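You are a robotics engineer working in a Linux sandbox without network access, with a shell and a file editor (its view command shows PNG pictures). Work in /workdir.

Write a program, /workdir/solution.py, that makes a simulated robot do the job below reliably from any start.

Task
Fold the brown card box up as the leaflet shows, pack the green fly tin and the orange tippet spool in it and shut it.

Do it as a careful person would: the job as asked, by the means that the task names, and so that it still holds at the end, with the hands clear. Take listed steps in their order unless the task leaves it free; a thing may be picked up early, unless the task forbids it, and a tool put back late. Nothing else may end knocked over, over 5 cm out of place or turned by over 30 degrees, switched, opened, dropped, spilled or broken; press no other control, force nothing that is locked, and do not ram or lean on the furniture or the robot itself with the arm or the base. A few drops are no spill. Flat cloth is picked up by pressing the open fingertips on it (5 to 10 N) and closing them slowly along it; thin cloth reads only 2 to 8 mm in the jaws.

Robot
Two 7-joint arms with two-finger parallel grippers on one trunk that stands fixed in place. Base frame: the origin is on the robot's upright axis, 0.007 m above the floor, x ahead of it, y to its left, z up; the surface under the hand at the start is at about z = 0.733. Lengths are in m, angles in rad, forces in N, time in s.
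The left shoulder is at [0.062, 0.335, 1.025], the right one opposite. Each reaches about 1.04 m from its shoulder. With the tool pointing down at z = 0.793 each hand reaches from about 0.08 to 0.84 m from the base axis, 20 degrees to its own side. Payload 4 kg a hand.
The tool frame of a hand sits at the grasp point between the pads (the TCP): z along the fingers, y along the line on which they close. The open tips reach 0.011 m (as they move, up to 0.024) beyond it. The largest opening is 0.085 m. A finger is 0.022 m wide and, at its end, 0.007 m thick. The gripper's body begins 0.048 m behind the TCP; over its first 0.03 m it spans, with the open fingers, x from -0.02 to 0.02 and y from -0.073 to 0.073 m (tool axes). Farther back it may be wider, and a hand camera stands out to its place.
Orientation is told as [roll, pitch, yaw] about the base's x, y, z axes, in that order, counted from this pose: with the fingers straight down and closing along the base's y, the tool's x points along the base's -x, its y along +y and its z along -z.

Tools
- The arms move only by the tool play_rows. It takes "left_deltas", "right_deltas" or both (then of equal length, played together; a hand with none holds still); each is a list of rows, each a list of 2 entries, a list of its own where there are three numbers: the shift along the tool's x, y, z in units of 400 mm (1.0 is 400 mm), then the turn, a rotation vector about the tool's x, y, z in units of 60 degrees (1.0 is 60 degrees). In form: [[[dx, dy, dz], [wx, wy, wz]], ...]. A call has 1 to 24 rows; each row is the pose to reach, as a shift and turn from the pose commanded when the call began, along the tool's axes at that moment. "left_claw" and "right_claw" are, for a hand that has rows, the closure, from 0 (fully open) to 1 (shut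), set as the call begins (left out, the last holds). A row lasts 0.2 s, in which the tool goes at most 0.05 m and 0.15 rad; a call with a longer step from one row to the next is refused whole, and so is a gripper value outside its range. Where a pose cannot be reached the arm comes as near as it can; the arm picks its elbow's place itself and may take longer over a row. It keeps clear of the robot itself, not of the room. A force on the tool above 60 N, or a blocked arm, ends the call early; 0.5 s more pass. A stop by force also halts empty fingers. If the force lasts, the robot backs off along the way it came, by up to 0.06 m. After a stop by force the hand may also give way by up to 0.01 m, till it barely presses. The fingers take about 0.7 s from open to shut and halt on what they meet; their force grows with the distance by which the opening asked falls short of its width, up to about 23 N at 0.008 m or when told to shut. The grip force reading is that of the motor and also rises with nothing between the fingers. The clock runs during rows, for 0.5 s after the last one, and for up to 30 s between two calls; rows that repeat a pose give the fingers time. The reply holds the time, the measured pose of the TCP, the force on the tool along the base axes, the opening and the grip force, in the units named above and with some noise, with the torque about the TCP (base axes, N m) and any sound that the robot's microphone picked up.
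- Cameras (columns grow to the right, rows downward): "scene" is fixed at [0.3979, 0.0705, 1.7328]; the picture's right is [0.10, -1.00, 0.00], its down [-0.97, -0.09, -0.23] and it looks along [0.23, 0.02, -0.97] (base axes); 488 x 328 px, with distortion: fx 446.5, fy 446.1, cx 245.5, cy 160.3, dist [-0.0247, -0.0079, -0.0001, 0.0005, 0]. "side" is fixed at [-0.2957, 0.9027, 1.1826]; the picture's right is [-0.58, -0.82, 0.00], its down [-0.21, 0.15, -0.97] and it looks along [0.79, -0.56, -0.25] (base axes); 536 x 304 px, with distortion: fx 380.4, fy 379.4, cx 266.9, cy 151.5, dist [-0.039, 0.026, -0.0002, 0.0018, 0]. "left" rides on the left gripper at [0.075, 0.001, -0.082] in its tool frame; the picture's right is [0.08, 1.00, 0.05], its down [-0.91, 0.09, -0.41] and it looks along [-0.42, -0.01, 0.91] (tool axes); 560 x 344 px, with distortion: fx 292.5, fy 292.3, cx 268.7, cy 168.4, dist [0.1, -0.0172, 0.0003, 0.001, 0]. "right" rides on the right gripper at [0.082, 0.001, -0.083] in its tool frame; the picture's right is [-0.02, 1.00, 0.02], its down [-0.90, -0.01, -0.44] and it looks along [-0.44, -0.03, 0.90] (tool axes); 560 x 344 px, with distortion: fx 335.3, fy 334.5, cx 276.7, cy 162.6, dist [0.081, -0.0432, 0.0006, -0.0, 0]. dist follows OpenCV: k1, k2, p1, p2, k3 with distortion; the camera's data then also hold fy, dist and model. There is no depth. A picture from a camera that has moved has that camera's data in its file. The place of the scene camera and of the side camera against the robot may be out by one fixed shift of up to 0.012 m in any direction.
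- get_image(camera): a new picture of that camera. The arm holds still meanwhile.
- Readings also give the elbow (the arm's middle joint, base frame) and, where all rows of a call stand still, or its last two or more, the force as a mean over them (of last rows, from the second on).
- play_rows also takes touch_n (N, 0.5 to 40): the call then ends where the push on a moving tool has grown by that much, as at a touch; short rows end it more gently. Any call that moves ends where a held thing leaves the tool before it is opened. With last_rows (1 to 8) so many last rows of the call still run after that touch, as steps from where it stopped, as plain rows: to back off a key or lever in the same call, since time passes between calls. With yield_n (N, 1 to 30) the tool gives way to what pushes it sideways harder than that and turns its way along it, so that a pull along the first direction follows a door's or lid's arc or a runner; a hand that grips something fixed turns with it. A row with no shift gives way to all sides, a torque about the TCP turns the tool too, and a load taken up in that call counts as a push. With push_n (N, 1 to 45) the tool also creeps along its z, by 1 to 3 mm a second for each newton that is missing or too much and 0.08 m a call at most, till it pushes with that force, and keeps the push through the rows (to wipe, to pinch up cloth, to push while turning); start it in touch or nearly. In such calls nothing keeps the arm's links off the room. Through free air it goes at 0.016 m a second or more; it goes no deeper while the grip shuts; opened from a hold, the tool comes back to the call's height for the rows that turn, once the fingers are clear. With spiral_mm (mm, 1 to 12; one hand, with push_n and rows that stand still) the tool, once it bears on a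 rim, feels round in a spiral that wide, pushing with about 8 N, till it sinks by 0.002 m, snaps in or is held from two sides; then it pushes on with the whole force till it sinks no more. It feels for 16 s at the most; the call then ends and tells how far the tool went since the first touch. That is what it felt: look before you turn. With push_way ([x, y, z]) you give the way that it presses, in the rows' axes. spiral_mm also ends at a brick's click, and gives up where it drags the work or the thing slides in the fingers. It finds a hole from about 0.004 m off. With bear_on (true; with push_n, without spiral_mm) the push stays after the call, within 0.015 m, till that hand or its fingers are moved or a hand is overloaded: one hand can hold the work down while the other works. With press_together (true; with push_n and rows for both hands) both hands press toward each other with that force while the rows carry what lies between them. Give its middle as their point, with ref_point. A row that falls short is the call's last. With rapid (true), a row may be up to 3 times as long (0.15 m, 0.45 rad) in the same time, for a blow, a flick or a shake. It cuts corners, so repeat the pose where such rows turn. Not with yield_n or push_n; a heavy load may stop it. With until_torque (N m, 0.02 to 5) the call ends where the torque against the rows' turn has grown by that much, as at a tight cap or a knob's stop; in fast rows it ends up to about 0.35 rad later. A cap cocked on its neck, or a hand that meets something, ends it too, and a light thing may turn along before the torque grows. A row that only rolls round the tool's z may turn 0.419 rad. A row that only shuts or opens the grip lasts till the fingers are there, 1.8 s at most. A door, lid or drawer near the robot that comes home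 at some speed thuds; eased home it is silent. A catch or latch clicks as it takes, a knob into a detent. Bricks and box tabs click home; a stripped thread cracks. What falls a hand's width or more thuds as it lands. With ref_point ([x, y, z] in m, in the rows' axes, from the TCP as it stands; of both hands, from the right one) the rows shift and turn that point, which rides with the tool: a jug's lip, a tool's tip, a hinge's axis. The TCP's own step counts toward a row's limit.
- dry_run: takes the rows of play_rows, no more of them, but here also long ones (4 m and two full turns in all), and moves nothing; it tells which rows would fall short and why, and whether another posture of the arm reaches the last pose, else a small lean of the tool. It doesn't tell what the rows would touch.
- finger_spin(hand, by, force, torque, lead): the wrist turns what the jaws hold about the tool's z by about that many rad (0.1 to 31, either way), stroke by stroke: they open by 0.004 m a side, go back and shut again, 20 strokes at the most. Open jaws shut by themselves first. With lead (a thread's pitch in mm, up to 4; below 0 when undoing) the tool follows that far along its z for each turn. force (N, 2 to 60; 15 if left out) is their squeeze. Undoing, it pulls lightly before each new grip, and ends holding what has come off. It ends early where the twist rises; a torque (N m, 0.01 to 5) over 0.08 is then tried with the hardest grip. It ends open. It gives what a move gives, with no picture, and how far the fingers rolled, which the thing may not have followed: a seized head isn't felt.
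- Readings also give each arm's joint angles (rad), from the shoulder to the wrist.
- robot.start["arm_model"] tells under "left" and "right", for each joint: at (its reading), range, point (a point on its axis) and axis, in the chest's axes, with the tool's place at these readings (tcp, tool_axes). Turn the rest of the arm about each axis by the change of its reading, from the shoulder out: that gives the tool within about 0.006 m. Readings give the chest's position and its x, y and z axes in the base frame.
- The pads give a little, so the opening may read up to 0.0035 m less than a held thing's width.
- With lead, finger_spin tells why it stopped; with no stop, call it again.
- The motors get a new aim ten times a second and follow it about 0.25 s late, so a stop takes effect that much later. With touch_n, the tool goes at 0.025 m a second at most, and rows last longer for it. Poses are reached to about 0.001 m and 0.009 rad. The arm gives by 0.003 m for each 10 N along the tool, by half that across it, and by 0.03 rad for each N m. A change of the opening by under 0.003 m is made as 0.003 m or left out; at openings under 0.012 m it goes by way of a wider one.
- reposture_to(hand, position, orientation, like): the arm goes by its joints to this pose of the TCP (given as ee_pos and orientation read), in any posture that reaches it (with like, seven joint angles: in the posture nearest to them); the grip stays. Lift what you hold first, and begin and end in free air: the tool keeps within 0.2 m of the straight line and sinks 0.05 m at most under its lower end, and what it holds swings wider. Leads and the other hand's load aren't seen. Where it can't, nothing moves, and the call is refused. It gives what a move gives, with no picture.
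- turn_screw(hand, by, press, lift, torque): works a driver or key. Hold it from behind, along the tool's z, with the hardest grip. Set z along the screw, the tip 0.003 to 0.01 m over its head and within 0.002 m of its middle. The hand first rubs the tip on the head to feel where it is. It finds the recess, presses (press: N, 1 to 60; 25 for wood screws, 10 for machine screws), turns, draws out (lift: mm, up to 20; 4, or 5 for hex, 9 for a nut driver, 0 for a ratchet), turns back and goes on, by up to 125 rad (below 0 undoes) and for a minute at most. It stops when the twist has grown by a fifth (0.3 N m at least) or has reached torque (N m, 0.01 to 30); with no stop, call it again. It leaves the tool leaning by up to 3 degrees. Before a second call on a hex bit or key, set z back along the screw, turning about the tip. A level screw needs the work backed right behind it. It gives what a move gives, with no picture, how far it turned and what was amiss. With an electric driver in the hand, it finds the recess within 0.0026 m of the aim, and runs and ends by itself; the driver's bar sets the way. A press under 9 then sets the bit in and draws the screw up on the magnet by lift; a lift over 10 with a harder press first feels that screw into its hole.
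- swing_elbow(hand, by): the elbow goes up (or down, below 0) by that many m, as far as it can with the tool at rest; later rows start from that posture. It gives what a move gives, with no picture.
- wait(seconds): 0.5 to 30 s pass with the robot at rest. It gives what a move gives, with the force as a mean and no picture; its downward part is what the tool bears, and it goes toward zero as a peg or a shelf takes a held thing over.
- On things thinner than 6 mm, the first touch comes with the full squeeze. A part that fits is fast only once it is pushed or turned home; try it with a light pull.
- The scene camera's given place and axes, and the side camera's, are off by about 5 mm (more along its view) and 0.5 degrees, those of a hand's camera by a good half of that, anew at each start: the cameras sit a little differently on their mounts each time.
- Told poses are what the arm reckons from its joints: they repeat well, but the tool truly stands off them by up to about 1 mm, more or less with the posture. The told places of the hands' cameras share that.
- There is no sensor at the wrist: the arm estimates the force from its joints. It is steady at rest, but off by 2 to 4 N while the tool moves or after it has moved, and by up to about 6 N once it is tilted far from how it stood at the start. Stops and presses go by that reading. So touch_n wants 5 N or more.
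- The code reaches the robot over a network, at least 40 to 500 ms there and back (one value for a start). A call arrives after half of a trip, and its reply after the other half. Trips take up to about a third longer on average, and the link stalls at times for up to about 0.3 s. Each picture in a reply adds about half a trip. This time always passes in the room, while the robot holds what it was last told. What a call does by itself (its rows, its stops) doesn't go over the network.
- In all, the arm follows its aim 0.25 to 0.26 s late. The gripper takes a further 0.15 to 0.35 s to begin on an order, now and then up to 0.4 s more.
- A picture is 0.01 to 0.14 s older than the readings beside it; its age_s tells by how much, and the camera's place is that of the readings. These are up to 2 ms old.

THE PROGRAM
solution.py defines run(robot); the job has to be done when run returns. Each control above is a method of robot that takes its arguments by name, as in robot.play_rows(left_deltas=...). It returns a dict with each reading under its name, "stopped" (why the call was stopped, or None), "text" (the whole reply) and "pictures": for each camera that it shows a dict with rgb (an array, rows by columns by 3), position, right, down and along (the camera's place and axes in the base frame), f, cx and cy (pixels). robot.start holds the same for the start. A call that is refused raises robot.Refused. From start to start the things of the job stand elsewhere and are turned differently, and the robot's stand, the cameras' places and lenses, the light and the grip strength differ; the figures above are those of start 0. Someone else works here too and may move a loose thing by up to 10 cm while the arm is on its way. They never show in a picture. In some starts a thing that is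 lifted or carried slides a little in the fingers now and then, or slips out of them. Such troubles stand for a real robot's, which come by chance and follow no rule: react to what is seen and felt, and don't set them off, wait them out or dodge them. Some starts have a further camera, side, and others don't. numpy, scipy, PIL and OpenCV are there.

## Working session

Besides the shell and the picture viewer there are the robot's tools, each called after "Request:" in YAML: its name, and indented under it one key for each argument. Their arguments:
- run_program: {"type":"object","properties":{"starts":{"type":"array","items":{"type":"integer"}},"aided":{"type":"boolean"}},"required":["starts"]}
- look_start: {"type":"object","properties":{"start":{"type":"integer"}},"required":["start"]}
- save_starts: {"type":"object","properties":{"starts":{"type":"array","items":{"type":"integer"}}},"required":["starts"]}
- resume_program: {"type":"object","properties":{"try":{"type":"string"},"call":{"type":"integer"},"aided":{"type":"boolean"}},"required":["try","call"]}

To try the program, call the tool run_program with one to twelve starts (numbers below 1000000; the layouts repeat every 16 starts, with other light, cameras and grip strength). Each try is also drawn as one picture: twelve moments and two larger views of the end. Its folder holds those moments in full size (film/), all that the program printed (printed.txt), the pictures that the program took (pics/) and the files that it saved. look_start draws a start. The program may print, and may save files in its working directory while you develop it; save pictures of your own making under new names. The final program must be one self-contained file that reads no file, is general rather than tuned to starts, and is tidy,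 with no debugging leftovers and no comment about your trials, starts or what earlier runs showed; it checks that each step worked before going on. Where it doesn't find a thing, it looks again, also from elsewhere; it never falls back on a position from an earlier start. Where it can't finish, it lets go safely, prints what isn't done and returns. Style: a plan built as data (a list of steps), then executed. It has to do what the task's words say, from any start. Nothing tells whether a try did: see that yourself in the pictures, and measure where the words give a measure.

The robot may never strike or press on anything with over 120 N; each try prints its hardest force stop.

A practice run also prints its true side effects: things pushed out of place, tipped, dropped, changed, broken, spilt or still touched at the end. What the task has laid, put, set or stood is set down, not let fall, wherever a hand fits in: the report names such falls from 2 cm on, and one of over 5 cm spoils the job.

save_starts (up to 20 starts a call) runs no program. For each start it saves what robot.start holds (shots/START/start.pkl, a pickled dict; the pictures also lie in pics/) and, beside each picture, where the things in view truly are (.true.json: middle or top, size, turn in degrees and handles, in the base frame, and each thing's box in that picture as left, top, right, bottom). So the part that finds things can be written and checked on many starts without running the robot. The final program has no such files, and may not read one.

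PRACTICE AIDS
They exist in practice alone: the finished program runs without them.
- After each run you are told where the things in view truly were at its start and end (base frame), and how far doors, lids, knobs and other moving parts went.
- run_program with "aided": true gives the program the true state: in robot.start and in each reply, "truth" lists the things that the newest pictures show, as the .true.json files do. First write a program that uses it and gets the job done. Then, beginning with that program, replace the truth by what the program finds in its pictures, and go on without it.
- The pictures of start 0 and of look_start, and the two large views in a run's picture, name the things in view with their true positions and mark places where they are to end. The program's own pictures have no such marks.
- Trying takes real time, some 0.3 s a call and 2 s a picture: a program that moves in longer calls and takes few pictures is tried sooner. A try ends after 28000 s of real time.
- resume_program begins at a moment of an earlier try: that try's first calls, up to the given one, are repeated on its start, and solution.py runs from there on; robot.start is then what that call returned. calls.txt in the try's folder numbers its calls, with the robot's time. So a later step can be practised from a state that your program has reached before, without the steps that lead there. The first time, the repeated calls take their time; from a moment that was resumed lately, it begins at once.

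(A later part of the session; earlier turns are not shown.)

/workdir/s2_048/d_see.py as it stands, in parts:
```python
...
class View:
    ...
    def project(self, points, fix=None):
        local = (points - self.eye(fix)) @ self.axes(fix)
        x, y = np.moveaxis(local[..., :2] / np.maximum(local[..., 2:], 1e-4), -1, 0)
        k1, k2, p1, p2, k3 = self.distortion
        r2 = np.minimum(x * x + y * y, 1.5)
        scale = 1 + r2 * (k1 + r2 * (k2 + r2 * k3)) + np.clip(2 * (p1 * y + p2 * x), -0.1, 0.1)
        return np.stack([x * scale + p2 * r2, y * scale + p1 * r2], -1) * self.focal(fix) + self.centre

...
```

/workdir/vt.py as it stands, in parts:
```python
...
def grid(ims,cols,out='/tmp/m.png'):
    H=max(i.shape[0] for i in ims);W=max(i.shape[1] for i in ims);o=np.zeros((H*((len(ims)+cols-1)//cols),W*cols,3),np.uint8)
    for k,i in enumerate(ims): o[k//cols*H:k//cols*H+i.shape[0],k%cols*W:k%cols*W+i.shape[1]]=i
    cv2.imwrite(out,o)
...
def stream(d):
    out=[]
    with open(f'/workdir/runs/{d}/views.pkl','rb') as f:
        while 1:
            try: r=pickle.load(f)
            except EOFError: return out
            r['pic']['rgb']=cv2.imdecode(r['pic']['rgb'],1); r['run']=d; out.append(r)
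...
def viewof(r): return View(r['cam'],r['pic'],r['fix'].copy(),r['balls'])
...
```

Request:
run_program:
  starts: [18,21,25,26,27,29,30,32]
  aided: true

```text
start 18: the program ran to its end; ended at 720 s after 374 calls; force stops 0; side effects: none; picture: runs/049_start18/film.png
truly, at the start (base frame, m): brown card box middle [0.537, 0.127, 0.742], turned 147.0 degrees; green fly tin middle [0.634, 0.462, 0.749], turned -20.0 degrees; brown card box inside top [0.536, 0.126, 0.744], turned 147.0 degrees; orange tippet spool middle [0.595, -0.199, 0.749], turned -118.0 degrees; brown card box right front ear middle [0.486, 0.267, 0.742], turned to -0.0 degrees (shut 90.0, open 0.0); brown card box inner wall middle [0.62, 0.256, 0.742], turned to -0.0 degrees (shut 90.0, open 0.0); brown card box wall top middle [0.604, 0.23, 0.742], turned to -0.0 degrees (shut 90.0, open 0.0); brown card box lid flap middle [0.396, -0.091, 0.742], turned to -0.0 degrees (shut 90.0, open 0.0); brown card box lid middle [0.441, -0.023, 0.742], turned to -0.0 degrees (shut 90.0, open 0.0); brown card box right lid wing middle [0.349, 0.033, 0.742], turned to 0.0 degrees (shut 90.0, open 0.0); brown card box front wall middle [0.587, 0.204, 0.742], turned to -0.0 degrees (shut 90.0, open 0.0); brown card box right side middle [0.437, 0.192, 0.742], turned to -0.0 degrees (shut 90.0, open 0.0); brown card box back wall middle [0.488, 0.05, 0.742], turned to -0.0 degrees (shut 90.0, open 0.0); brown card box right back ear middle [0.388, 0.116, 0.742], turned to 0.0 degrees (shut 90.0, open 0.0); brown card box left lid wing middle [0.529, -0.083, 0.742], turned to 0.0 degrees (shut 90.0, open 0.0); brown card box left back ear middle [0.588, -0.013, 0.742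], turned to 0.0 degrees (shut 90.0, open 0.0)
truly, at the end (base frame, m): brown card box middle [0.501, 0.168, 0.742], turned 179.0 degrees; green fly tin middle [0.546, 0.165, 0.752], turned -90.0 degrees; brown card box inside top [0.501, 0.166, 0.744], turned 179.0 degrees; orange tippet spool middle [0.474, 0.167, 0.752], turned -118.0 degrees; brown card box wall top middle [0.502, 0.229, 0.797], turned to 94.0 degrees (shut 90.0, open 0.0); brown card box front wall middle [0.502, 0.232, 0.77], turned to 89.5 degrees (shut 90.0, open 0.0); brown card box lid flap middle [0.502, 0.22, 0.776], turned to 88.1 degrees (shut 90.0, open 0.0); brown card box back wall middle [0.5, 0.103, 0.77], turned to 87.7 degrees (shut 90.0, open 0.0); brown card box inner wall middle [0.502, 0.225, 0.77], turned to 85.2 degrees (shut 90.0, open 0.0); brown card box right front ear middle [0.44, 0.23, 0.77], turned to 89.6 degrees (shut 90.0, open 0.0); brown card box left front ear middle [0.564, 0.228, 0.77], turned to 89.6 degrees (shut 90.0, open 0.0); brown card box left back ear middle [0.562, 0.106, 0.77], turned to 89.5 degrees (shut 90.0, open 0.0); brown card box right back ear middle [0.438, 0.108, 0.77], turned to 89.5 degrees (shut 90.0, open 0.0); brown card box lid middle [0.501, 0.161, 0.798], turned to 91.5 degrees (shut 90.0, open 0.0); brown card box left lid wing middle [0.586, 0.162, 0.778], turned to 95.2 degrees (shut 90.0, open 0.0); brown card box right lid wing middle [0.415, 0.165, 0.778], turned to 92.9 degrees (shut 90.0, open 0.0)
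truly, parts that move: brown card box right front ear turns from 90 (shut) to 0 (open) degrees: -0 at the start, -37.4 to 153.5 on the way, 89.6 at the end; brown card box inner wall turns from 90 (shut) to 0 (open) degrees: -0 at the start, -1.4 to 109 on the way, 85.2 at the end; brown card box wall top turns from 90 (shut) to 0 (open) degrees: -0 at the start, -0.5 to 97.4 on the way, 94 at the end; brown card box lid flap turns from 90 (shut) to 0 (open) degrees: -0 at the start, -0 to 114.9 on the way, 88.1 at the end; brown card box lid turns from 90 (shut) to 0 (open) degrees: -0 at the start, -0.1 to 91.5 on the way, 91.5 at the end; brown card box right lid wing turns from 90 (shut) to 0 (open) degrees: 0 at the start, 0 to 161.9 on the way, 92.9 at the end; brown card box front wall turns from 90 (shut) to 0 (open) degrees: -0 at the start, -0 to 92.4 on the way, 89.5 at the end; brown card box right side turns from 90 (shut) to 0 (open) degrees: -0 at the start, -0 to 149.1 on the way, 90 at the end

start 21: the program ran to its end; ended at 692 s after 358 calls; force stops 0; side effects: none; picture: runs/049_start21/film.png
truly, at the start (base frame, m): brown card box middle [0.547, -0.087, 0.748], turned 157.0 degrees; green fly tin middle [0.64, 0.276, 0.754], turned 83.0 degrees; brown card box inside top [0.547, -0.089, 0.749], turned 157.0 degrees; orange tippet spool middle [0.57, -0.399, 0.754], turned -111.0 degrees; brown card box right front ear middle [0.472, 0.042, 0.748], turned to -0.0 degrees (shut 90.0, open 0.0); brown card box inner wall middle [0.607, 0.054, 0.748], turned to -0.0 degrees (shut 90.0, open 0.0); brown card box wall top middle [0.595, 0.026, 0.748], turned to -0.0 degrees (shut 90.0, open 0.0); brown card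 box front wall middle [0.583, -0.003, 0.748], turned to -0.0 degrees (shut 90.0, open 0.0); brown card box right side middle [0.437, -0.041, 0.748], turned to -0.0 degrees (shut 90.0, open 0.0); brown card box right lid wing middle [0.378, -0.213, 0.748], turned to 0.0 degrees (shut 90.0, open 0.0); brown card box left front ear middle [0.692, -0.05, 0.748], turned to -0.0 degrees (shut 90.0, open 0.0); brown card box right back ear middle [0.403, -0.124, 0.748], turned to 0.0 degrees (shut 90.0, open 0.0); brown card box lid middle [0.478, -0.252, 0.748], turned to -0.0 degrees (shut 90.0, open 0.0); brown card box back wall middle [0.512, -0.172, 0.748], turned to -0.0 degrees (shut 90.0, open 0.0); brown card box lid flap middle [0.447, -0.327, 0.748], turned to -0.0 degrees (shut 90.0, open 0.0); brown card box left side middle [0.657, -0.133, 0.748], turned to -0.0 degrees (shut 90.0, open 0.0)
truly, at the end (base frame, m): brown card box middle [0.499, 0.031, 0.748], turned -179.0 degrees; green fly tin middle [0.544, 0.028, 0.757], turned 92.0 degrees; brown card box inside top [0.499, 0.03, 0.749], turned -179.0 degrees; orange tippet spool middle [0.472, 0.028, 0.757], turned -111.0 degrees; brown card box wall top middle [0.498, 0.093, 0.803], turned to 92.9 degrees (shut 90.0, open 0.0); brown card box lid flap middle [0.499, 0.084, 0.782], turned to 88.3 degrees (shut 90.0, open 0.0); brown card box front wall middle [0.498, 0.096, 0.776], turned to 89.5 degrees (shut 90.0, open 0.0); brown card box back wall middle [0.5, -0.034, 0.776], turned to 87.6 degrees (shut 90.0, open 0.0); brown card box inner wall middle [0.499, 0.089, 0.776], turned to 86.3 degrees (shut 90.0, open 0.0); brown card box right front ear middle [0.436, 0.092, 0.776], turned to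 89.6 degrees (shut 90.0, open 0.0); brown card box left front ear middle [0.561, 0.093, 0.776], turned to 89.6 degrees (shut 90.0, open 0.0); brown card box lid middle [0.499, 0.024, 0.804], turned to 91.4 degrees (shut 90.0, open 0.0); brown card box left back ear middle [0.562, -0.029, 0.776], turned to 89.5 degrees (shut 90.0, open 0.0); brown card box right back ear middle [0.437, -0.03, 0.776], turned to 89.5 degrees (shut 90.0, open 0.0); brown card box left lid wing middle [0.585, 0.028, 0.784], turned to 93.9 degrees (shut 90.0, open 0.0); brown card box right lid wing middle [0.413, 0.027, 0.784], turned to 92.2 degrees (shut 90.0, open 0.0)
truly, parts that move: brown card box right front ear turns from 90 (shut) to 0 (open) degrees: -0 at the start, -27.9 to 151.8 on the way, 89.6 at the end; brown card box inner wall turns from 90 (shut) to 0 (open) degrees: -0 at the start, -0 to 109.2 on the way, 86.3 at the end; brown card box wall top turns from 90 (shut) to 0 (open) degrees: -0 at the start, -1 to 97.3 on the way, 92.9 at the end; brown card box front wall turns from 90 (shut) to 0 (open) degrees: -0 at the start, -0 to 91.6 on the way, 89.5 at the end; brown card box right side turns from 90 (shut) to 0 (open) degrees: -0 at the start, -0 to 146.6 on the way, 89.9 at the end; brown card box right lid wing turns from 90 (shut) to 0 (open) degrees: 0 at the start, 0 to 162.6 on the way, 92.2 at the end; brown card box left front ear turns from 90 (shut) to 0 (open) degrees: -0 at the start, -28.5 to 150 on the way, 89.6 at the end; brown card box right back ear turns from 90 (shut) to 0 (open) degrees: 0 at the start, -27.9 to 151.7 on the way, 89.5 at the end

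start 25: the program ran to its end; ended at 882 s after 498 calls; force stops 0; side effects: none; picture: runs/049_start25/film.png
truly, at the start (base frame, m): brown card box middle [0.493, -0.05, 0.745], turned -166.0 degrees; green fly tin middle [0.67, 0.271, 0.751], turned 158.0 degrees; brown card box inside top [0.493, -0.052, 0.747], turned -166.0 degrees; orange tippet spool middle [0.591, -0.373, 0.752], turned -91.0 degrees; brown card box right lid wing middle [0.432, -0.252, 0.745], turned to 0.0 degrees (shut 90.0, open 0.0); brown card box lid middle [0.535, -0.224, 0.745], turned to -0.0 degrees (shut 90.0, open 0.0); brown card box lid flap middle [0.555, -0.303, 0.745], turned to -0.0 degrees (shut 90.0, open 0.0); brown card box right back ear middle [0.399, -0.166, 0.745], turned to 0.0 degrees (shut 90.0, open 0.0); brown card box back wall middle [0.515, -0.14, 0.745], turned to -0.0 degrees (shut 90.0, open 0.0); brown card box left lid wing middle [0.64, -0.201, 0.745], turned to 0.0 degrees (shut 90.0, open 0.0); brown card box right side middle [0.377, -0.079, 0.745], turned to -0.0 degrees (shut 90.0, open 0.0); brown card box left back ear middle [0.63, -0.11, 0.745], turned to 0.0 degrees (shut 90.0, open 0.0); brown card box left side middle [0.609, -0.022, 0.745], turned to -0.0 degrees (shut 90.0, open 0.0); brown card box right front ear middle [0.356, 0.009, 0.745], turned to -0.0 degrees (shut 90.0, open 0.0); brown card box front wall middle [0.471, 0.039, 0.745], turned to -0.0 degrees (shut 90.0, open 0.0)
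truly, at the end (base frame, m): brown card box middle [0.516, 0.014, 0.745], turned -179.0 degrees; green fly tin middle [0.561, 0.008, 0.754], turned -89.0 degrees; brown card box inside top [0.516, 0.012, 0.747], turned -179.0 degrees; orange tippet spool middle [0.489, 0.01, 0.755], turned -91.0 degrees; brown card box wall top middle [0.516, 0.075, 0.8], turned to 93.9 degrees (shut 90.0, open 0.0); brown card box lid flap middle [0.516, 0.066, 0.779], turned to 88.2 degrees (shut 90.0, open 0.0); brown card box front wall middle [0.516, 0.078, 0.773], turned to 89.5 degrees (shut 90.0, open 0.0); brown card box back wall middle [0.517, -0.052, 0.773], turned to 87.7 degrees (shut 90.0, open 0.0); brown card box inner wall middle [0.516, 0.071, 0.773], turned to 85.3 degrees (shut 90.0, open 0.0); brown card box left front ear middle [0.578, 0.075, 0.773], turned to 89.6 degrees (shut 90.0, open 0.0); brown card box right front ear middle [0.453, 0.074, 0.773], turned to 89.6 degrees (shut 90.0, open 0.0); brown card box right back ear middle [0.455, -0.048, 0.773], turned to 89.5 degrees (shut 90.0, open 0.0); brown card box lid middle [0.516, 0.007, 0.801], turned to 91.4 degrees (shut 90.0, open 0.0); brown card box left back ear middle [0.579, -0.047, 0.773], turned to 89.5 degrees (shut 90.0, open 0.0); brown card box right lid wing middle [0.431, 0.009, 0.781], turned to 96.0 degrees (shut 90.0, open 0.0); brown card box left lid wing middle [0.601, 0.011, 0.781], turned to 97.5 degrees (shut 90.0, open 0.0)
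truly, parts that move: brown card box right lid wing turns from 90 (shut) to 0 (open) degrees: 0 at the start, 0 to 171.8 on the way, 96 at the end; brown card box lid turns from 90 (shut) to 0 (open) degrees: -0 at the start, -0.1 to 91.4 on the way, 91.4 at the end; brown card box lid flap turns from 90 (shut) to 0 (open) degrees: -0 at the start, -0 to 117.4 on the way, 88.2 at the end; brown card box right back ear turns from 90 (shut) to 0 (open) degrees: 0 at the start, -27.9 to 154.2 on the way, 89.5 at the end; brown card box back wall turns from 90 (shut) to 0 (open) degrees: -0 at the start, -0.1 to 90.5 on the way, 87.7 at the end; brown card box left lid wing turns from 90 (shut) to 0 (open) degrees: 0 at the start, 0 to 166.8 on the way, 97.5 at the end; brown card box right side turns from 90 (shut) to 0 (open) degrees: -0 at the start, -0 to 146.8 on the way, 89.8 at the end; brown card box left back ear turns from 90 (shut) to 0 (open) degrees: 0 at the start, -27.9 to 150.8 on the way, 89.5 at the end

start 26: the program ran to its end; ended at 720 s after 349 calls; force stops 0; side effects: none; picture: runs/049_start26/film.png
truly, at the start (base frame, m): brown card box middle [0.519, 0.074, 0.735], turned 176.0 degrees; green fly tin middle [0.593, 0.405, 0.741], turned -45.0 degrees; brown card box inside top [0.519, 0.072, 0.736], turned 176.0 degrees; orange tippet spool middle [0.659, -0.314, 0.741], turned -74.0 degrees; brown card box inner wall middle [0.53, 0.227, 0.735], turned to -0.0 degrees (shut 90.0, open 0.0); brown card box wall top middle [0.528, 0.197, 0.735], turned to -0.0 degrees (shut 90.0, open 0.0); brown card box front wall middle [0.525, 0.166, 0.735], turned to -0.0 degrees (shut 90.0, open 0.0); brown card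 box right front ear middle [0.407, 0.173, 0.735], turned to -0.0 degrees (shut 90.0, open 0.0); brown card box lid flap middle [0.5, -0.185, 0.735], turned to -0.0 degrees (shut 90.0, open 0.0); brown card box lid middle [0.506, -0.104, 0.735], turned to -0.0 degrees (shut 90.0, open 0.0); brown card box right side middle [0.4, 0.083, 0.735], turned to -0.0 degrees (shut 90.0, open 0.0); brown card box left lid wing middle [0.613, -0.114, 0.735], turned to 0.0 degrees (shut 90.0, open 0.0); brown card box left front ear middle [0.644, 0.156, 0.735], turned to -0.0 degrees (shut 90.0, open 0.0); brown card box right lid wing middle [0.399, -0.099, 0.735], turned to 0.0 degrees (shut 90.0, open 0.0); brown card box back wall middle [0.512, -0.017, 0.735], turned to -0.0 degrees (shut 90.0, open 0.0); brown card box left side middle [0.638, 0.066, 0.735], turned to -0.0 degrees (shut 90.0, open 0.0)
truly, at the end (base frame, m): brown card box middle [0.515, 0.008, 0.735], turned -170.0 degrees; green fly tin middle [0.56, 0.011, 0.744], turned -79.0 degrees; brown card box inside top [0.515, 0.006, 0.736], turned -170.0 degrees; orange tippet spool middle [0.488, -0.002, 0.744], turned -74.0 degrees; brown card box wall top middle [0.504, 0.068, 0.79], turned to 93.9 degrees (shut 90.0, open 0.0); brown card box lid flap middle [0.505, 0.06, 0.769], turned to 88.3 degrees (shut 90.0, open 0.0); brown card box front wall middle [0.503, 0.071, 0.762], turned to 89.5 degrees (shut 90.0, open 0.0); brown card box back wall middle [0.526, -0.056, 0.762], turned to 87.6 degrees (shut 90.0, open 0.0); brown card box inner wall middle [0.505, 0.064, 0.762], turned to 85.4 degrees (shut 90.0, open 0.0); brown card box right front ear middle [0.443, 0.057, 0.762], turned to 89.6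 degrees (shut 90.0, open 0.0); brown card box left front ear middle [0.565, 0.079, 0.762], turned to 89.6 degrees (shut 90.0, open 0.0); brown card box right back ear middle [0.464, -0.063, 0.762], turned to 89.5 degrees (shut 90.0, open 0.0); brown card box lid middle [0.516, 0.001, 0.791], turned to 91.4 degrees (shut 90.0, open 0.0); brown card box left back ear middle [0.587, -0.041, 0.762], turned to 89.5 degrees (shut 90.0, open 0.0); brown card box left lid wing middle [0.599, 0.019, 0.771], turned to 94.8 degrees (shut 90.0, open 0.0); brown card box right lid wing middle [0.43, -0.011, 0.771], turned to 91.1 degrees (shut 90.0, open 0.0)
truly, parts that move: brown card box inner wall turns from 90 (shut) to 0 (open) degrees: -0 at the start, -0 to 109.1 on the way, 85.4 at the end; brown card box wall top turns from 90 (shut) to 0 (open) degrees: -0 at the start, -1.3 to 97.2 on the way, 93.9 at the end; brown card box front wall turns from 90 (shut) to 0 (open) degrees: -0 at the start, -0 to 91.9 on the way, 89.5 at the end; brown card box right front ear turns from 90 (shut) to 0 (open) degrees: -0 at the start, -27.9 to 153.1 on the way, 89.6 at the end; brown card box lid flap turns from 90 (shut) to 0 (open) degrees: -0 at the start, -0 to 114.9 on the way, 88.3 at the end; brown card box lid turns from 90 (shut) to 0 (open) degrees: -0 at the start, -0.1 to 91.4 on the way, 91.4 at the end; brown card box right side turns from 90 (shut) to 0 (open) degrees: -0 at the start, -0 to 146.3 on the way, 89.9 at the end; brown card box left lid wing turns from 90 (shut) to 0 (open) degrees: 0 at the start, 0 to 162.7 on the way, 94.8 at the end

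start 27: the program ran to its end; ended at 672 s after 355 calls; force stops 0; side effects: none; picture: runs/049_start27/film.png
truly, at the start (base frame, m): brown card box middle [0.584, 0.055, 0.741], turned 164.0 degrees; green fly tin middle [0.674, 0.374, 0.748], turned 170.0 degrees; brown card box inside top [0.584, 0.054, 0.743], turned 164.0 degrees; orange tippet spool middle [0.676, -0.225, 0.748], turned -125.0 degrees; brown card box right front ear middle [0.495, 0.175, 0.741], turned to -0.0 degrees (shut 90.0, open 0.0); brown card box inner wall middle [0.626, 0.203, 0.741], turned to -0.0 degrees (shut 90.0, open 0.0); brown card box wall top middle [0.618, 0.173, 0.741], turned to -0.0 degrees (shut 90.0, open 0.0); brown card box lid middle [0.535, -0.116, 0.741], turned to -0.0 degrees (shut 90.0, open 0.0); brown card box right side middle [0.47, 0.088, 0.741], turned to -0.0 degrees (shut 90.0, open 0.0); brown card box front wall middle [0.61, 0.144, 0.741], turned to -0.0 degrees (shut 90.0, open 0.0); brown card box lid flap middle [0.513, -0.195, 0.741], turned to -0.0 degrees (shut 90.0, open 0.0); brown card box back wall middle [0.559, -0.033, 0.741], turned to -0.0 degrees (shut 90.0, open 0.0); brown card box right lid wing middle [0.432, -0.089, 0.741], turned to 0.0 degrees (shut 90.0, open 0.0); brown card box left lid wing middle [0.638, -0.148, 0.741], turned to 0.0 degrees (shut 90.0, open 0.0); brown card box right back ear middle [0.445, 0.001, 0.741], turned to 0.0 degrees (shut 90.0, open 0.0); brown card box left back ear middle [0.674, -0.064, 0.741], turned to 0.0 degrees (shut 90.0, open 0.0)
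truly, at the end (base frame, m): brown card box middle [0.55, 0.073, 0.741], turned 179.0 degrees; green fly tin middle [0.597, 0.068, 0.751], turned -90.0 degrees; brown card box inside top [0.55, 0.071, 0.743], turned 179.0 degrees; orange tippet spool middle [0.523, 0.071, 0.751], turned -125.0 degrees; brown card box wall top middle [0.552, 0.134, 0.796], turned to 93.9 degrees (shut 90.0, open 0.0); brown card box front wall middle [0.552, 0.137, 0.769], turned to 89.5 degrees (shut 90.0, open 0.0); brown card box lid flap middle [0.552, 0.125, 0.774], turned to 87.8 degrees (shut 90.0, open 0.0); brown card box back wall middle [0.549, 0.007, 0.769], turned to 87.7 degrees (shut 90.0, open 0.0); brown card box inner wall middle [0.552, 0.13, 0.769], turned to 85.3 degrees (shut 90.0, open 0.0); brown card box right front ear middle [0.49, 0.135, 0.769], turned to 89.6 degrees (shut 90.0, open 0.0); brown card box left front ear middle [0.614, 0.132, 0.769], turned to 89.6 degrees (shut 90.0, open 0.0); brown card box right back ear middle [0.487, 0.013, 0.769], turned to 89.5 degrees (shut 90.0, open 0.0); brown card box left back ear middle [0.611, 0.01, 0.769], turned to 89.5 degrees (shut 90.0, open 0.0); brown card box lid middle [0.55, 0.065, 0.797], turned to 91.9 degrees (shut 90.0, open 0.0); brown card box left lid wing middle [0.635, 0.067, 0.777], turned to 95.2 degrees (shut 90.0, open 0.0); brown card box right lid wing middle [0.464, 0.071, 0.777], turned to 93.2 degrees (shut 90.0, open 0.0)
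truly, parts that move: brown card box right front ear turns from 90 (shut) to 0 (open) degrees: -0 at the start, -27.9 to 152.8 on the way, 89.6 at the end; brown card box inner wall turns from 90 (shut) to 0 (open) degrees: -0 at the start, -0 to 109.2 on the way, 85.3 at the end; brown card box wall top turns from 90 (shut) to 0 (open) degrees: -0 at the start, -0.4 to 97.2 on the way, 93.9 at the end; brown card box lid turns from 90 (shut) to 0 (open) degrees: -0 at the start, -0.1 to 91.9 on the way, 91.9 at the end; brown card box right side turns from 90 (shut) to 0 (open) degrees: -0 at the start, -0 to 146.5 on the way, 89.9 at the end; brown card box front wall turns from 90 (shut) to 0 (open) degrees: -0 at the start, -0 to 91.7 on the way, 89.5 at the end; brown card box lid flap turns from 90 (shut) to 0 (open) degrees: -0 at the start, -0 to 113.5 on the way, 87.8 at the end; brown card box back wall turns from 90 (shut) to 0 (open) degrees: -0 at the start, -0.1 to 90.5 on the way, 87.7 at the end

start 29: the program ran to its end; ended at 659 s after 370 calls; force stops 0; side effects: none; picture: runs/049_start29/film.png
truly, at the start (base frame, m): brown card box middle [0.564, 0.126, 0.751], turned 158.0 degrees; green fly tin middle [0.681, 0.352, 0.757], turned 47.0 degrees; brown card box inside top [0.564, 0.125, 0.752], turned 158.0 degrees; orange tippet spool middle [0.593, -0.298, 0.757], turned -87.0 degrees; brown card box lid flap middle [0.467, -0.115, 0.751], turned to 0.0 degrees (shut 90.0, open 0.0); brown card box right front ear middle [0.488, 0.254, 0.751], turned to -0.0 degrees (shut 90.0, open 0.0); brown card box lid middle [0.498, -0.039, 0.751], turned to -0.0 degrees (shut 90.0, open 0.0); brown card box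 right lid wing middle [0.397, -0.002, 0.751], turned to 0.0 degrees (shut 90.0, open 0.0); brown card box right side middle [0.454, 0.171, 0.751], turned to -0.0 degrees (shut 90.0, open 0.0); brown card box left lid wing middle [0.596, -0.082, 0.751], turned to 0.0 degrees (shut 90.0, open 0.0); brown card box front wall middle [0.599, 0.211, 0.751], turned to -0.0 degrees (shut 90.0, open 0.0); brown card box wall top middle [0.61, 0.24, 0.751], turned to -0.0 degrees (shut 90.0, open 0.0); brown card box inner wall middle [0.622, 0.268, 0.751], turned to 0.0 degrees (shut 90.0, open 0.0); brown card box back wall middle [0.53, 0.041, 0.751], turned to -0.0 degrees (shut 90.0, open 0.0); brown card box right back ear middle [0.42, 0.087, 0.751], turned to 0.0 degrees (shut 90.0, open 0.0); brown card box left back ear middle [0.641, -0.002, 0.751], turned to 0.0 degrees (shut 90.0, open 0.0)
truly, at the end (base frame, m): brown card box middle [0.546, 0.089, 0.751], turned 176.0 degrees; green fly tin middle [0.591, 0.081, 0.76], turned 87.0 degrees; brown card box inside top [0.546, 0.087, 0.752], turned 176.0 degrees; orange tippet spool middle [0.519, 0.089, 0.76], turned -87.0 degrees; brown card box wall top middle [0.55, 0.15, 0.806], turned to 90.1 degrees (shut 90.0, open 0.0); brown card box lid flap middle [0.549, 0.141, 0.785], turned to 88.3 degrees (shut 90.0, open 0.0); brown card box front wall middle [0.55, 0.153, 0.778], turned to 89.5 degrees (shut 90.0, open 0.0); brown card box back wall middle [0.541, 0.024, 0.778], turned to 87.7 degrees (shut 90.0, open 0.0); brown card box inner wall middle [0.549, 0.146, 0.779], turned to 89.1 degrees (shut 90.0, open 0.0); brown card box left front ear middle [0.612, 0.146, 0.778], turned to 89.6 degrees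 (shut 90.0, open 0.0); brown card box right front ear middle [0.488, 0.154, 0.778], turned to 89.6 degrees (shut 90.0, open 0.0); brown card box left back ear middle [0.604, 0.024, 0.778], turned to 89.5 degrees (shut 90.0, open 0.0); brown card box lid middle [0.545, 0.082, 0.807], turned to 91.4 degrees (shut 90.0, open 0.0); brown card box right back ear middle [0.48, 0.032, 0.778], turned to 89.5 degrees (shut 90.0, open 0.0); brown card box left lid wing middle [0.63, 0.079, 0.787], turned to 95.1 degrees (shut 90.0, open 0.0); brown card box right lid wing middle [0.461, 0.091, 0.787], turned to 95.7 degrees (shut 90.0, open 0.0)
truly, parts that move: brown card box lid flap turns from 90 (shut) to 0 (open) degrees: 0 at the start, 0 to 114.4 on the way, 88.3 at the end; brown card box right front ear turns from 90 (shut) to 0 (open) degrees: -0 at the start, -31.8 to 152.3 on the way, 89.6 at the end; brown card box lid turns from 90 (shut) to 0 (open) degrees: -0 at the start, -0.1 to 91.4 on the way, 91.4 at the end; brown card box right lid wing turns from 90 (shut) to 0 (open) degrees: 0 at the start, 0 to 163 on the way, 95.7 at the end; brown card box right side turns from 90 (shut) to 0 (open) degrees: -0 at the start, -0 to 147.8 on the way, 90 at the end; brown card box left lid wing turns from 90 (shut) to 0 (open) degrees: 0 at the start, 0 to 164 on the way, 95.1 at the end; brown card box front wall turns from 90 (shut) to 0 (open) degrees: -0 at the start, -0 to 91.8 on the way, 89.5 at the end; brown card box wall top turns from 90 (shut) to 0 (open) degrees: -0 at the start, -0 to 97.2 on the way, 90.1 at the end

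start 30: the program ran to its end; ended at 637 s after 352 calls; force stops 0; side effects: none; picture: runs/049_start30/film.png
truly, at the start (base frame, m): brown card box middle [0.576, 0.211, 0.739], turned -164.0 degrees; green fly tin middle [0.634, 0.478, 0.746], turned 69.0 degrees; brown card box inside top [0.576, 0.21, 0.741], turned -164.0 degrees; orange tippet spool middle [0.693, -0.18, 0.746], turned -50.0 degrees; brown card box inner wall middle [0.533, 0.358, 0.739], turned to 0.0 degrees (shut 90.0, open 0.0); brown card box right lid wing middle [0.523, 0.007, 0.739], turned to 0.0 degrees (shut 90.0, open 0.0); brown card box wall top middle [0.541, 0.329, 0.739], turned to -0.0 degrees (shut 90.0, open 0.0); brown card box lid flap middle [0.648, -0.039, 0.739], turned to -0.0 degrees (shut 90.0, open 0.0); brown card box front wall middle [0.55, 0.3, 0.739], turned to -0.0 degrees (shut 90.0, open 0.0); brown card box lid middle [0.625, 0.04, 0.739], turned to -0.0 degrees (shut 90.0, open 0.0); brown card box right front ear middle [0.436, 0.265, 0.739], turned to -0.0 degrees (shut 90.0, open 0.0); brown card box right back ear middle [0.486, 0.092, 0.739], turned to 0.0 degrees (shut 90.0, open 0.0); brown card box left front ear middle [0.665, 0.331, 0.739], turned to -0.0 degrees (shut 90.0, open 0.0); brown card box back wall middle [0.601, 0.123, 0.739], turned to -0.0 degrees (shut 90.0, open 0.0); brown card box left lid wing middle [0.729, 0.067, 0.739], turned to 0.0 degrees (shut 90.0, open 0.0); brown card box right side middle [0.461, 0.178, 0.739], turned to -0.0 degrees (shut 90.0, open 0.0)
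truly, at the end (base frame, m): brown card box middle [0.525, 0.105, 0.739], turned -178.0 degrees; green fly tin middle [0.572, 0.101, 0.749], turned 93.0 degrees; brown card box inside top [0.525, 0.103, 0.741], turned -178.0 degrees; orange tippet spool middle [0.498, 0.102, 0.749], turned -50.0 degrees; brown card box wall top middle [0.523, 0.166, 0.794], turned to 93.9 degrees (shut 90.0, open 0.0); brown card box lid flap middle [0.523, 0.157, 0.773], turned to 88.3 degrees (shut 90.0, open 0.0); brown card box front wall middle [0.523, 0.169, 0.767], turned to 89.5 degrees (shut 90.0, open 0.0); brown card box back wall middle [0.527, 0.039, 0.767], turned to 87.6 degrees (shut 90.0, open 0.0); brown card box inner wall middle [0.523, 0.162, 0.767], turned to 85.3 degrees (shut 90.0, open 0.0); brown card box left front ear middle [0.585, 0.168, 0.767], turned to 89.6 degrees (shut 90.0, open 0.0); brown card box right front ear middle [0.461, 0.163, 0.767], turned to 89.6 degrees (shut 90.0, open 0.0); brown card box left back ear middle [0.589, 0.046, 0.767], turned to 89.5 degrees (shut 90.0, open 0.0); brown card box lid middle [0.525, 0.097, 0.795], turned to 91.3 degrees (shut 90.0, open 0.0); brown card box right back ear middle [0.465, 0.042, 0.767], turned to 89.5 degrees (shut 90.0, open 0.0); brown card box left lid wing middle [0.61, 0.103, 0.775], turned to 95.0 degrees (shut 90.0, open 0.0); brown card box right lid wing middle [0.439, 0.098, 0.775], turned to 93.0 degrees (shut 90.0, open 0.0)
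truly, parts that move: brown card box inner wall turns from 90 (shut) to 0 (open) degrees: 0 at the start, 0 to 109.5 on the way, 85.3 at the end; brown card box right lid wing turns from 90 (shut) to 0 (open) degrees: 0 at the start, 0 to 162.1 on the way, 93 at the end; brown card box wall top turns from 90 (shut) to 0 (open) degrees: -0 at the start, -0.1 to 97.3 on the way, 93.9 at the end; brown card box lid flap turns from 90 (shut) to 0 (open) degrees: -0 at the start, -0 to 114.3 on the way, 88.3 at the end; brown card box front wall turns from 90 (shut) to 0 (open) degrees: -0 at the start, -0 to 91.9 on the way, 89.5 at the end; brown card box lid turns from 90 (shut) to 0 (open) degrees: -0 at the start, -0.1 to 91.3 on the way, 91.3 at the end; brown card box right front ear turns from 90 (shut) to 0 (open) degrees: -0 at the start, -32.3 to 150.6 on the way, 89.6 at the end; brown card box right back ear turns from 90 (shut) to 0 (open) degrees: 0 at the start, -32.3 to 151.8 on the way, 89.5 at the end

start 32: the program ran to its end; ended at 627 s after 354 calls; force stops 0; side effects: none; picture: runs/049_start32/film.png
truly, at the start (base frame, m): brown card box middle [0.609, 0.14, 0.734], turned -155.0 degrees; green fly tin middle [0.649, 0.463, 0.741], turned 33.0 degrees; brown card box inside top [0.61, 0.138, 0.736], turned -155.0 degrees; orange tippet spool middle [0.712, -0.156, 0.741], turned -63.0 degrees; brown card box inner wall middle [0.543, 0.278, 0.734], turned to -0.0 degrees (shut 90.0, open 0.0); brown card box wall top middle [0.556, 0.251, 0.734], turned to -0.0 degrees (shut 90.0, open 0.0); brown card box front wall middle [0.569, 0.223, 0.734], turned to -0.0 degrees (shut 90.0, open 0.0); brown card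 box left front ear middle [0.678, 0.272, 0.734], turned to -0.0 degrees (shut 90.0, open 0.0); brown card box right front ear middle [0.463, 0.17, 0.734], turned to -0.0 degrees (shut 90.0, open 0.0); brown card box left side middle [0.716, 0.191, 0.734], turned to -0.0 degrees (shut 90.0, open 0.0); orange t-shirt middle [0.81, -0.49, 0.76], its own corners (two of the hem, then the upper outer ends) [[0.741, -0.374, 0.734], [0.813, -0.59, 0.734], [0.9, -0.467, 0.736], [0.838, -0.406, 0.734]], the middle of its top edge [0.892, -0.499, 0.745], 18% lying open
truly, at the end (base frame, m): brown card box middle [0.572, 0.12, 0.734], turned 178.0 degrees; green fly tin middle [0.649, 0.463, 0.741], turned 33.0 degrees; brown card box inside top [0.572, 0.118, 0.736], turned 178.0 degrees; orange tippet spool middle [0.712, -0.166, 0.741], turned -56.0 degrees; brown card box lid flap middle [0.566, -0.065, 0.877], turned to 54.9 degrees (shut 90.0, open 0.0); brown card box lid middle [0.568, -0.026, 0.814], turned to 0.7 degrees (shut 90.0, open 0.0); brown card box left lid wing middle [0.653, -0.017, 0.83], turned to 96.7 degrees (shut 90.0, open 0.0); brown card box right lid wing middle [0.483, -0.012, 0.83], turned to 95.4 degrees (shut 90.0, open 0.0); brown card box wall top middle [0.574, 0.181, 0.789], turned to 94.0 degrees (shut 90.0, open 0.0); brown card box inner wall middle [0.574, 0.177, 0.762], turned to 85.2 degrees (shut 90.0, open 0.0); brown card box front wall middle [0.574, 0.184, 0.762], turned to 89.5 degrees (shut 90.0, open 0.0); brown card box left front ear middle [0.636, 0.178, 0.762], turned to 89.6 degrees (shut 90.0, open 0.0); brown card box left side middle [0.664, 0.117, 0.762], turned to 89.9 degrees (shut 90.0, open 0.0); brown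 card box left back ear middle [0.633, 0.056, 0.762], turned to 88.7 degrees (shut 90.0, open 0.0); brown card box right front ear middle [0.512, 0.182, 0.762], turned to 89.6 degrees (shut 90.0, open 0.0); brown card box right back ear middle [0.508, 0.06, 0.762], turned to 89.2 degrees (shut 90.0, open 0.0)
truly, parts that move: brown card box inner wall turns from 90 (shut) to 0 (open) degrees: -0 at the start, -0.5 to 109 on the way, 85.2 at the end; brown card box wall top turns from 90 (shut) to 0 (open) degrees: -0 at the start, -0.1 to 97.3 on the way, 94 at the end; brown card box front wall turns from 90 (shut) to 0 (open) degrees: -0 at the start, -0 to 92.6 on the way, 89.5 at the end; brown card box left front ear turns from 90 (shut) to 0 (open) degrees: -0 at the start, -25.3 to 151.4 on the way, 89.6 at the end; brown card box right front ear turns from 90 (shut) to 0 (open) degrees: -0 at the start, -33.8 to 152.3 on the way, 89.6 at the end; brown card box left side turns from 90 (shut) to 0 (open) degrees: -0 at the start, -0 to 145.4 on the way, 89.9 at the end; brown card box right back ear turns from 90 (shut) to 0 (open) degrees: 0 at the start, -33.7 to 151.5 on the way, 89.2 at the end; brown card box right lid wing turns from 90 (shut) to 0 (open) degrees: 0 at the start, -0.2 to 162 on the way, 95.4 at the end
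```

```bash
cd /workdir && ./S 049
```

```text
-- 049_start18: [14] HITCH tin packed: the tin is not in the fingers; [17] DONE; [17] real 1244; 
   looks/step: 1:2 14:2 
-- 049_start21: [17] DONE; [17] real 1152; 
   looks/step: 1:2 
-- 049_start25: [8] HITCH front wall up: the card is not between the fingers; [8] HITCH front wall up: the card is not between the fingers; [8] HITCH front wall up: the card is not between the fingers; [17] DONE; [17] real 1523; 
   looks/step: 0:2 8:4 10:2 11:3 
-- 049_start26: [17] DONE; [17] real 1164; 
   looks/step: 
-- 049_start27: [17] DONE; [17] real 1126; 
   looks/step: 1:2 
-- 049_start29: [17] DONE; [17] real 1137; 
   looks/step: 11:2 
-- 049_start30: [1] !! share 0.91; [2] !! share 0.92; [4] !! share 0.93; [17] DONE; [17] real 1072; 
   looks/step: 
-- 049_start32: [14] HITCH tin packed: the tin is not in sight; [14] HITCH tin packed: the tin is not in sight; [14] HITCH tin packed: the tin is not in sight; [14] HITCH tin packed: the tin is not in sight; [14] HITCH tin packed: the tin is not in sight; [14] FAILED tin packed; [14] real 1071; 
   looks/step: 1:2 14:5 
```

```bash
cd /workdir && grep "found tin" runs/049_start32/log.txt | grep scene; W=130 ./V 049_start25 0 | grep -v -E "views_from|clear_view"; W=130 ./V 049_start25 8 1,16;  W=130 ./V 049_start25 10 1,14; W=130 ./V 049_start18 14 1,12; python3 - <<'E'
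from vt import *
R=[r for r in stream('049_start32') if r['cam']=='scene']
ims=[]
for r in R[1:2]:
    v=viewof(r); c=np.array(r['T']['green fly tin']['centre']); p=v.project(c[None])[0].astype(int)
    im=np.array(r['pic']['rgb'])[...,::-1].copy(); h=cv2.applyColorMap(np.clip((np.nan_to_num(v.tones[...,2],nan=-1)+.2)/0.8*255,0,255).astype(np.uint8),cv2.COLORMAP_JET)
    cr=lambda a: cv2.resize(a[max(p[1]-28,0):p[1]+28,max(p[0]-28,0):p[0]+28],None,fx=6,fy=6,interpolation=0)
    ims+=[im,np.hstack([cr(im),cr(h)])]
grid(ims,2)
E
```

```text
   found tin scene None [-176 -274 86 54]
   found tin scene None [-66 -346 86 54]
   found tin scene None [-66 -346 86 54]
   found tin scene None [-66 -346 86 54]
   found tin scene None [-66 -346 86 54]
   found tin scene None [-66 -346 86 54]
== 0 blank found (call 0)
#13 28s survey: B[4.2 -14.4 8.9]f[4 4 24] box[10.3 -36.2 1.9 13.6] 
#14 29s survey: B[4.3 -14.1 18.8]f[1 -0 -2] 
   seen-true [0.1 -0.0 0.6 0.2]
   found tin scene [-248 -270 73 48] [-249 -270 74 47]
   found spool scene [-19 333 52 52] [-18 337 54 54]
#15 30s let_go: F[-52.0 -84.6 136.7]f[-1 0 -0] B[0.2 22.7 26.2]f[1 0 -2] box[-0.1 0.0 -0.6 -0.2] 
#28 49s survey: B[4.4 -13.2 9.3]f[5 2 27] box[9.1 -35.1 2.2 13.6] 
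#29 50s survey: B[5.0 -12.7 19.3]f[1 -1 -1] 
   seen-true [0.3 -0.4 0.7 0.3]
   found tin scene [-248 -269 73 48] [-249 -269 74 47]
   found spool scene [-19 333 52 52] [-18 337 54 54]
#30 51s let_go: F[-51.5 -84.9 139.4]f[1 0 0] B[1.1 23.5 26.7]f[2 -1 0] box[-0.3 0.4 -0.7 -0.3] 
== 1 blank laid ready (call 30)
== 8 front wall up (call 152)
#153 279s raise_front: F[-0.4 -159.4 110.0]f[-1 1 1]w60 
#154 282s hold: B[1.0 -14.9 6.5]f[3 4 19] 
#155 283s bear: B[1.0 -14.9 6.3]f[1 6 29] 
#156 285s hook: F[-0.2 -136.5 4.2]f[1 -1 7]w60 
#157 286s hook: F[-0.2 -154.0 2.7]f[0 1 0]w60 
#158 288s hook: F[-0.6 -148.9 3.1]f[0 -1 4]w60 
#159 289s hook: F[-0.7 -143.4 4.2]f[0 -2 6]w61 
#160 290s bear: F[-0.8 -134.2 4.2]f[-1 -2 6]w61 B[1.0 -15.0 6.3]f[1 9 30] 
#161 291s bear: F[-1.4 -125.0 4.4]f[0 -3 5]w61 
#162 292s bear: F[-1.3 -117.4 4.2]f[0 -3 6]w61 
#163 294s hook: F[-0.4 -112.1 21.2]f[-0 1 -0]w60 
#164 295s hook: F[-0.6 -102.0 37.8]f[-1 1 0]w60 
#165 296s hook: F[-0.1 -94.8 44.7]f[-0 1 -0]w60 B[1.0 -15.3 6.3]f[1 5 28] 
#166 298s raise_front: F[0.2 -155.0 46.6]f[-1 1 0]w60 
#167 301s raise_front: F[-0.2 -143.0 26.4]f[-1 1 -0]w60 
== 10 far wing up (call 281)
#282 471s fold_wing: B[-139.3 239.8 90.5]f[1 -0 1] 
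#283 474s hold: F[25.0 182.7 4.5]f[2 -4 16] box[-0.2 0.5 -0.7 -0.1] 
#284 475s bear: F[24.9 182.7 4.4]f[0 -6 26] 
#285 477s hook: B[-127.6 187.0 6.3]f[3 1 6] 
#286 479s hook: B[-145.4 187.3 4.5]f[1 -1 1] 
#287 480s hook: B[-140.9 187.6 4.4]f[0 0 1] 
#288 481s hook: B[-138.8 189.2 5.4]f[-9 1 0] 
#289 483s bear: F[26.2 184.0 4.2]f[10 -7 29] B[-137.9 189.8 7.5]f[-13 2 0] FWi=4 
#290 484s bear: F[24.3 185.0 4.6]f[8 -5 27] B[-126.7 188.0 6.2]f[-2 2 4] box[-2.2 2.3 -0.7 -0.3] FWi=0 
#291 485s bear: B[-118.7 187.1 6.1]f[-2 1 5] 
#292 486s hook: F[21.5 186.2 4.3]f[7 -3 27] B[-113.7 187.1 19.2]f[1 2 0] box[-4.0 4.2 -0.7 -0.3] 
#293 488s hook: B[-105.9 187.0 33.1]f[1 -0 1] 
#294 490s hook: F[21.6 186.1 4.3]f[-4 -0 23] B[-94.3 187.3 43.1]f[-1 0 0] 
== 14 tin packed (call 287)
#288 562s pick: B[0.0 280.4 200.3]f[-1 -1 -1] box[1.0 0.3 -0.4 -0.1] 
#289 566s pick: F[-129.5 -297.9 60.0]f[-0 -0 0]w85 
   found tin left [-131 -298 74 47] [-129 -299 78 49]
#291 568s pick: F[-130.1 -298.0 31.4]f[-0 1 0]w85 tin[-108 -357 8]t0 
#292 570s pick: F[-130.3 -297.7 11.8]f[0 1 1]w85 tin[-96 -392 8]t0 
#293 572s pick: F[-130.1 -297.8 -0.5]f[0 1 0] 
HITCH tin packed: the tin is not in the fingers
#294 574s let_go: F[-130.0 -297.7 9.7]f[0 1 -1] B[0.1 279.7 210.1]f[-2 -0 -0] 
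   seen-true [-1.0 -0.1 0.4 0.1] IW=89/85
#298 580s lies_inside: F[-0.0 9.9 110.2]f[-0 2 -0]w85 
   found tin left None [-96 -393 78 49]
```

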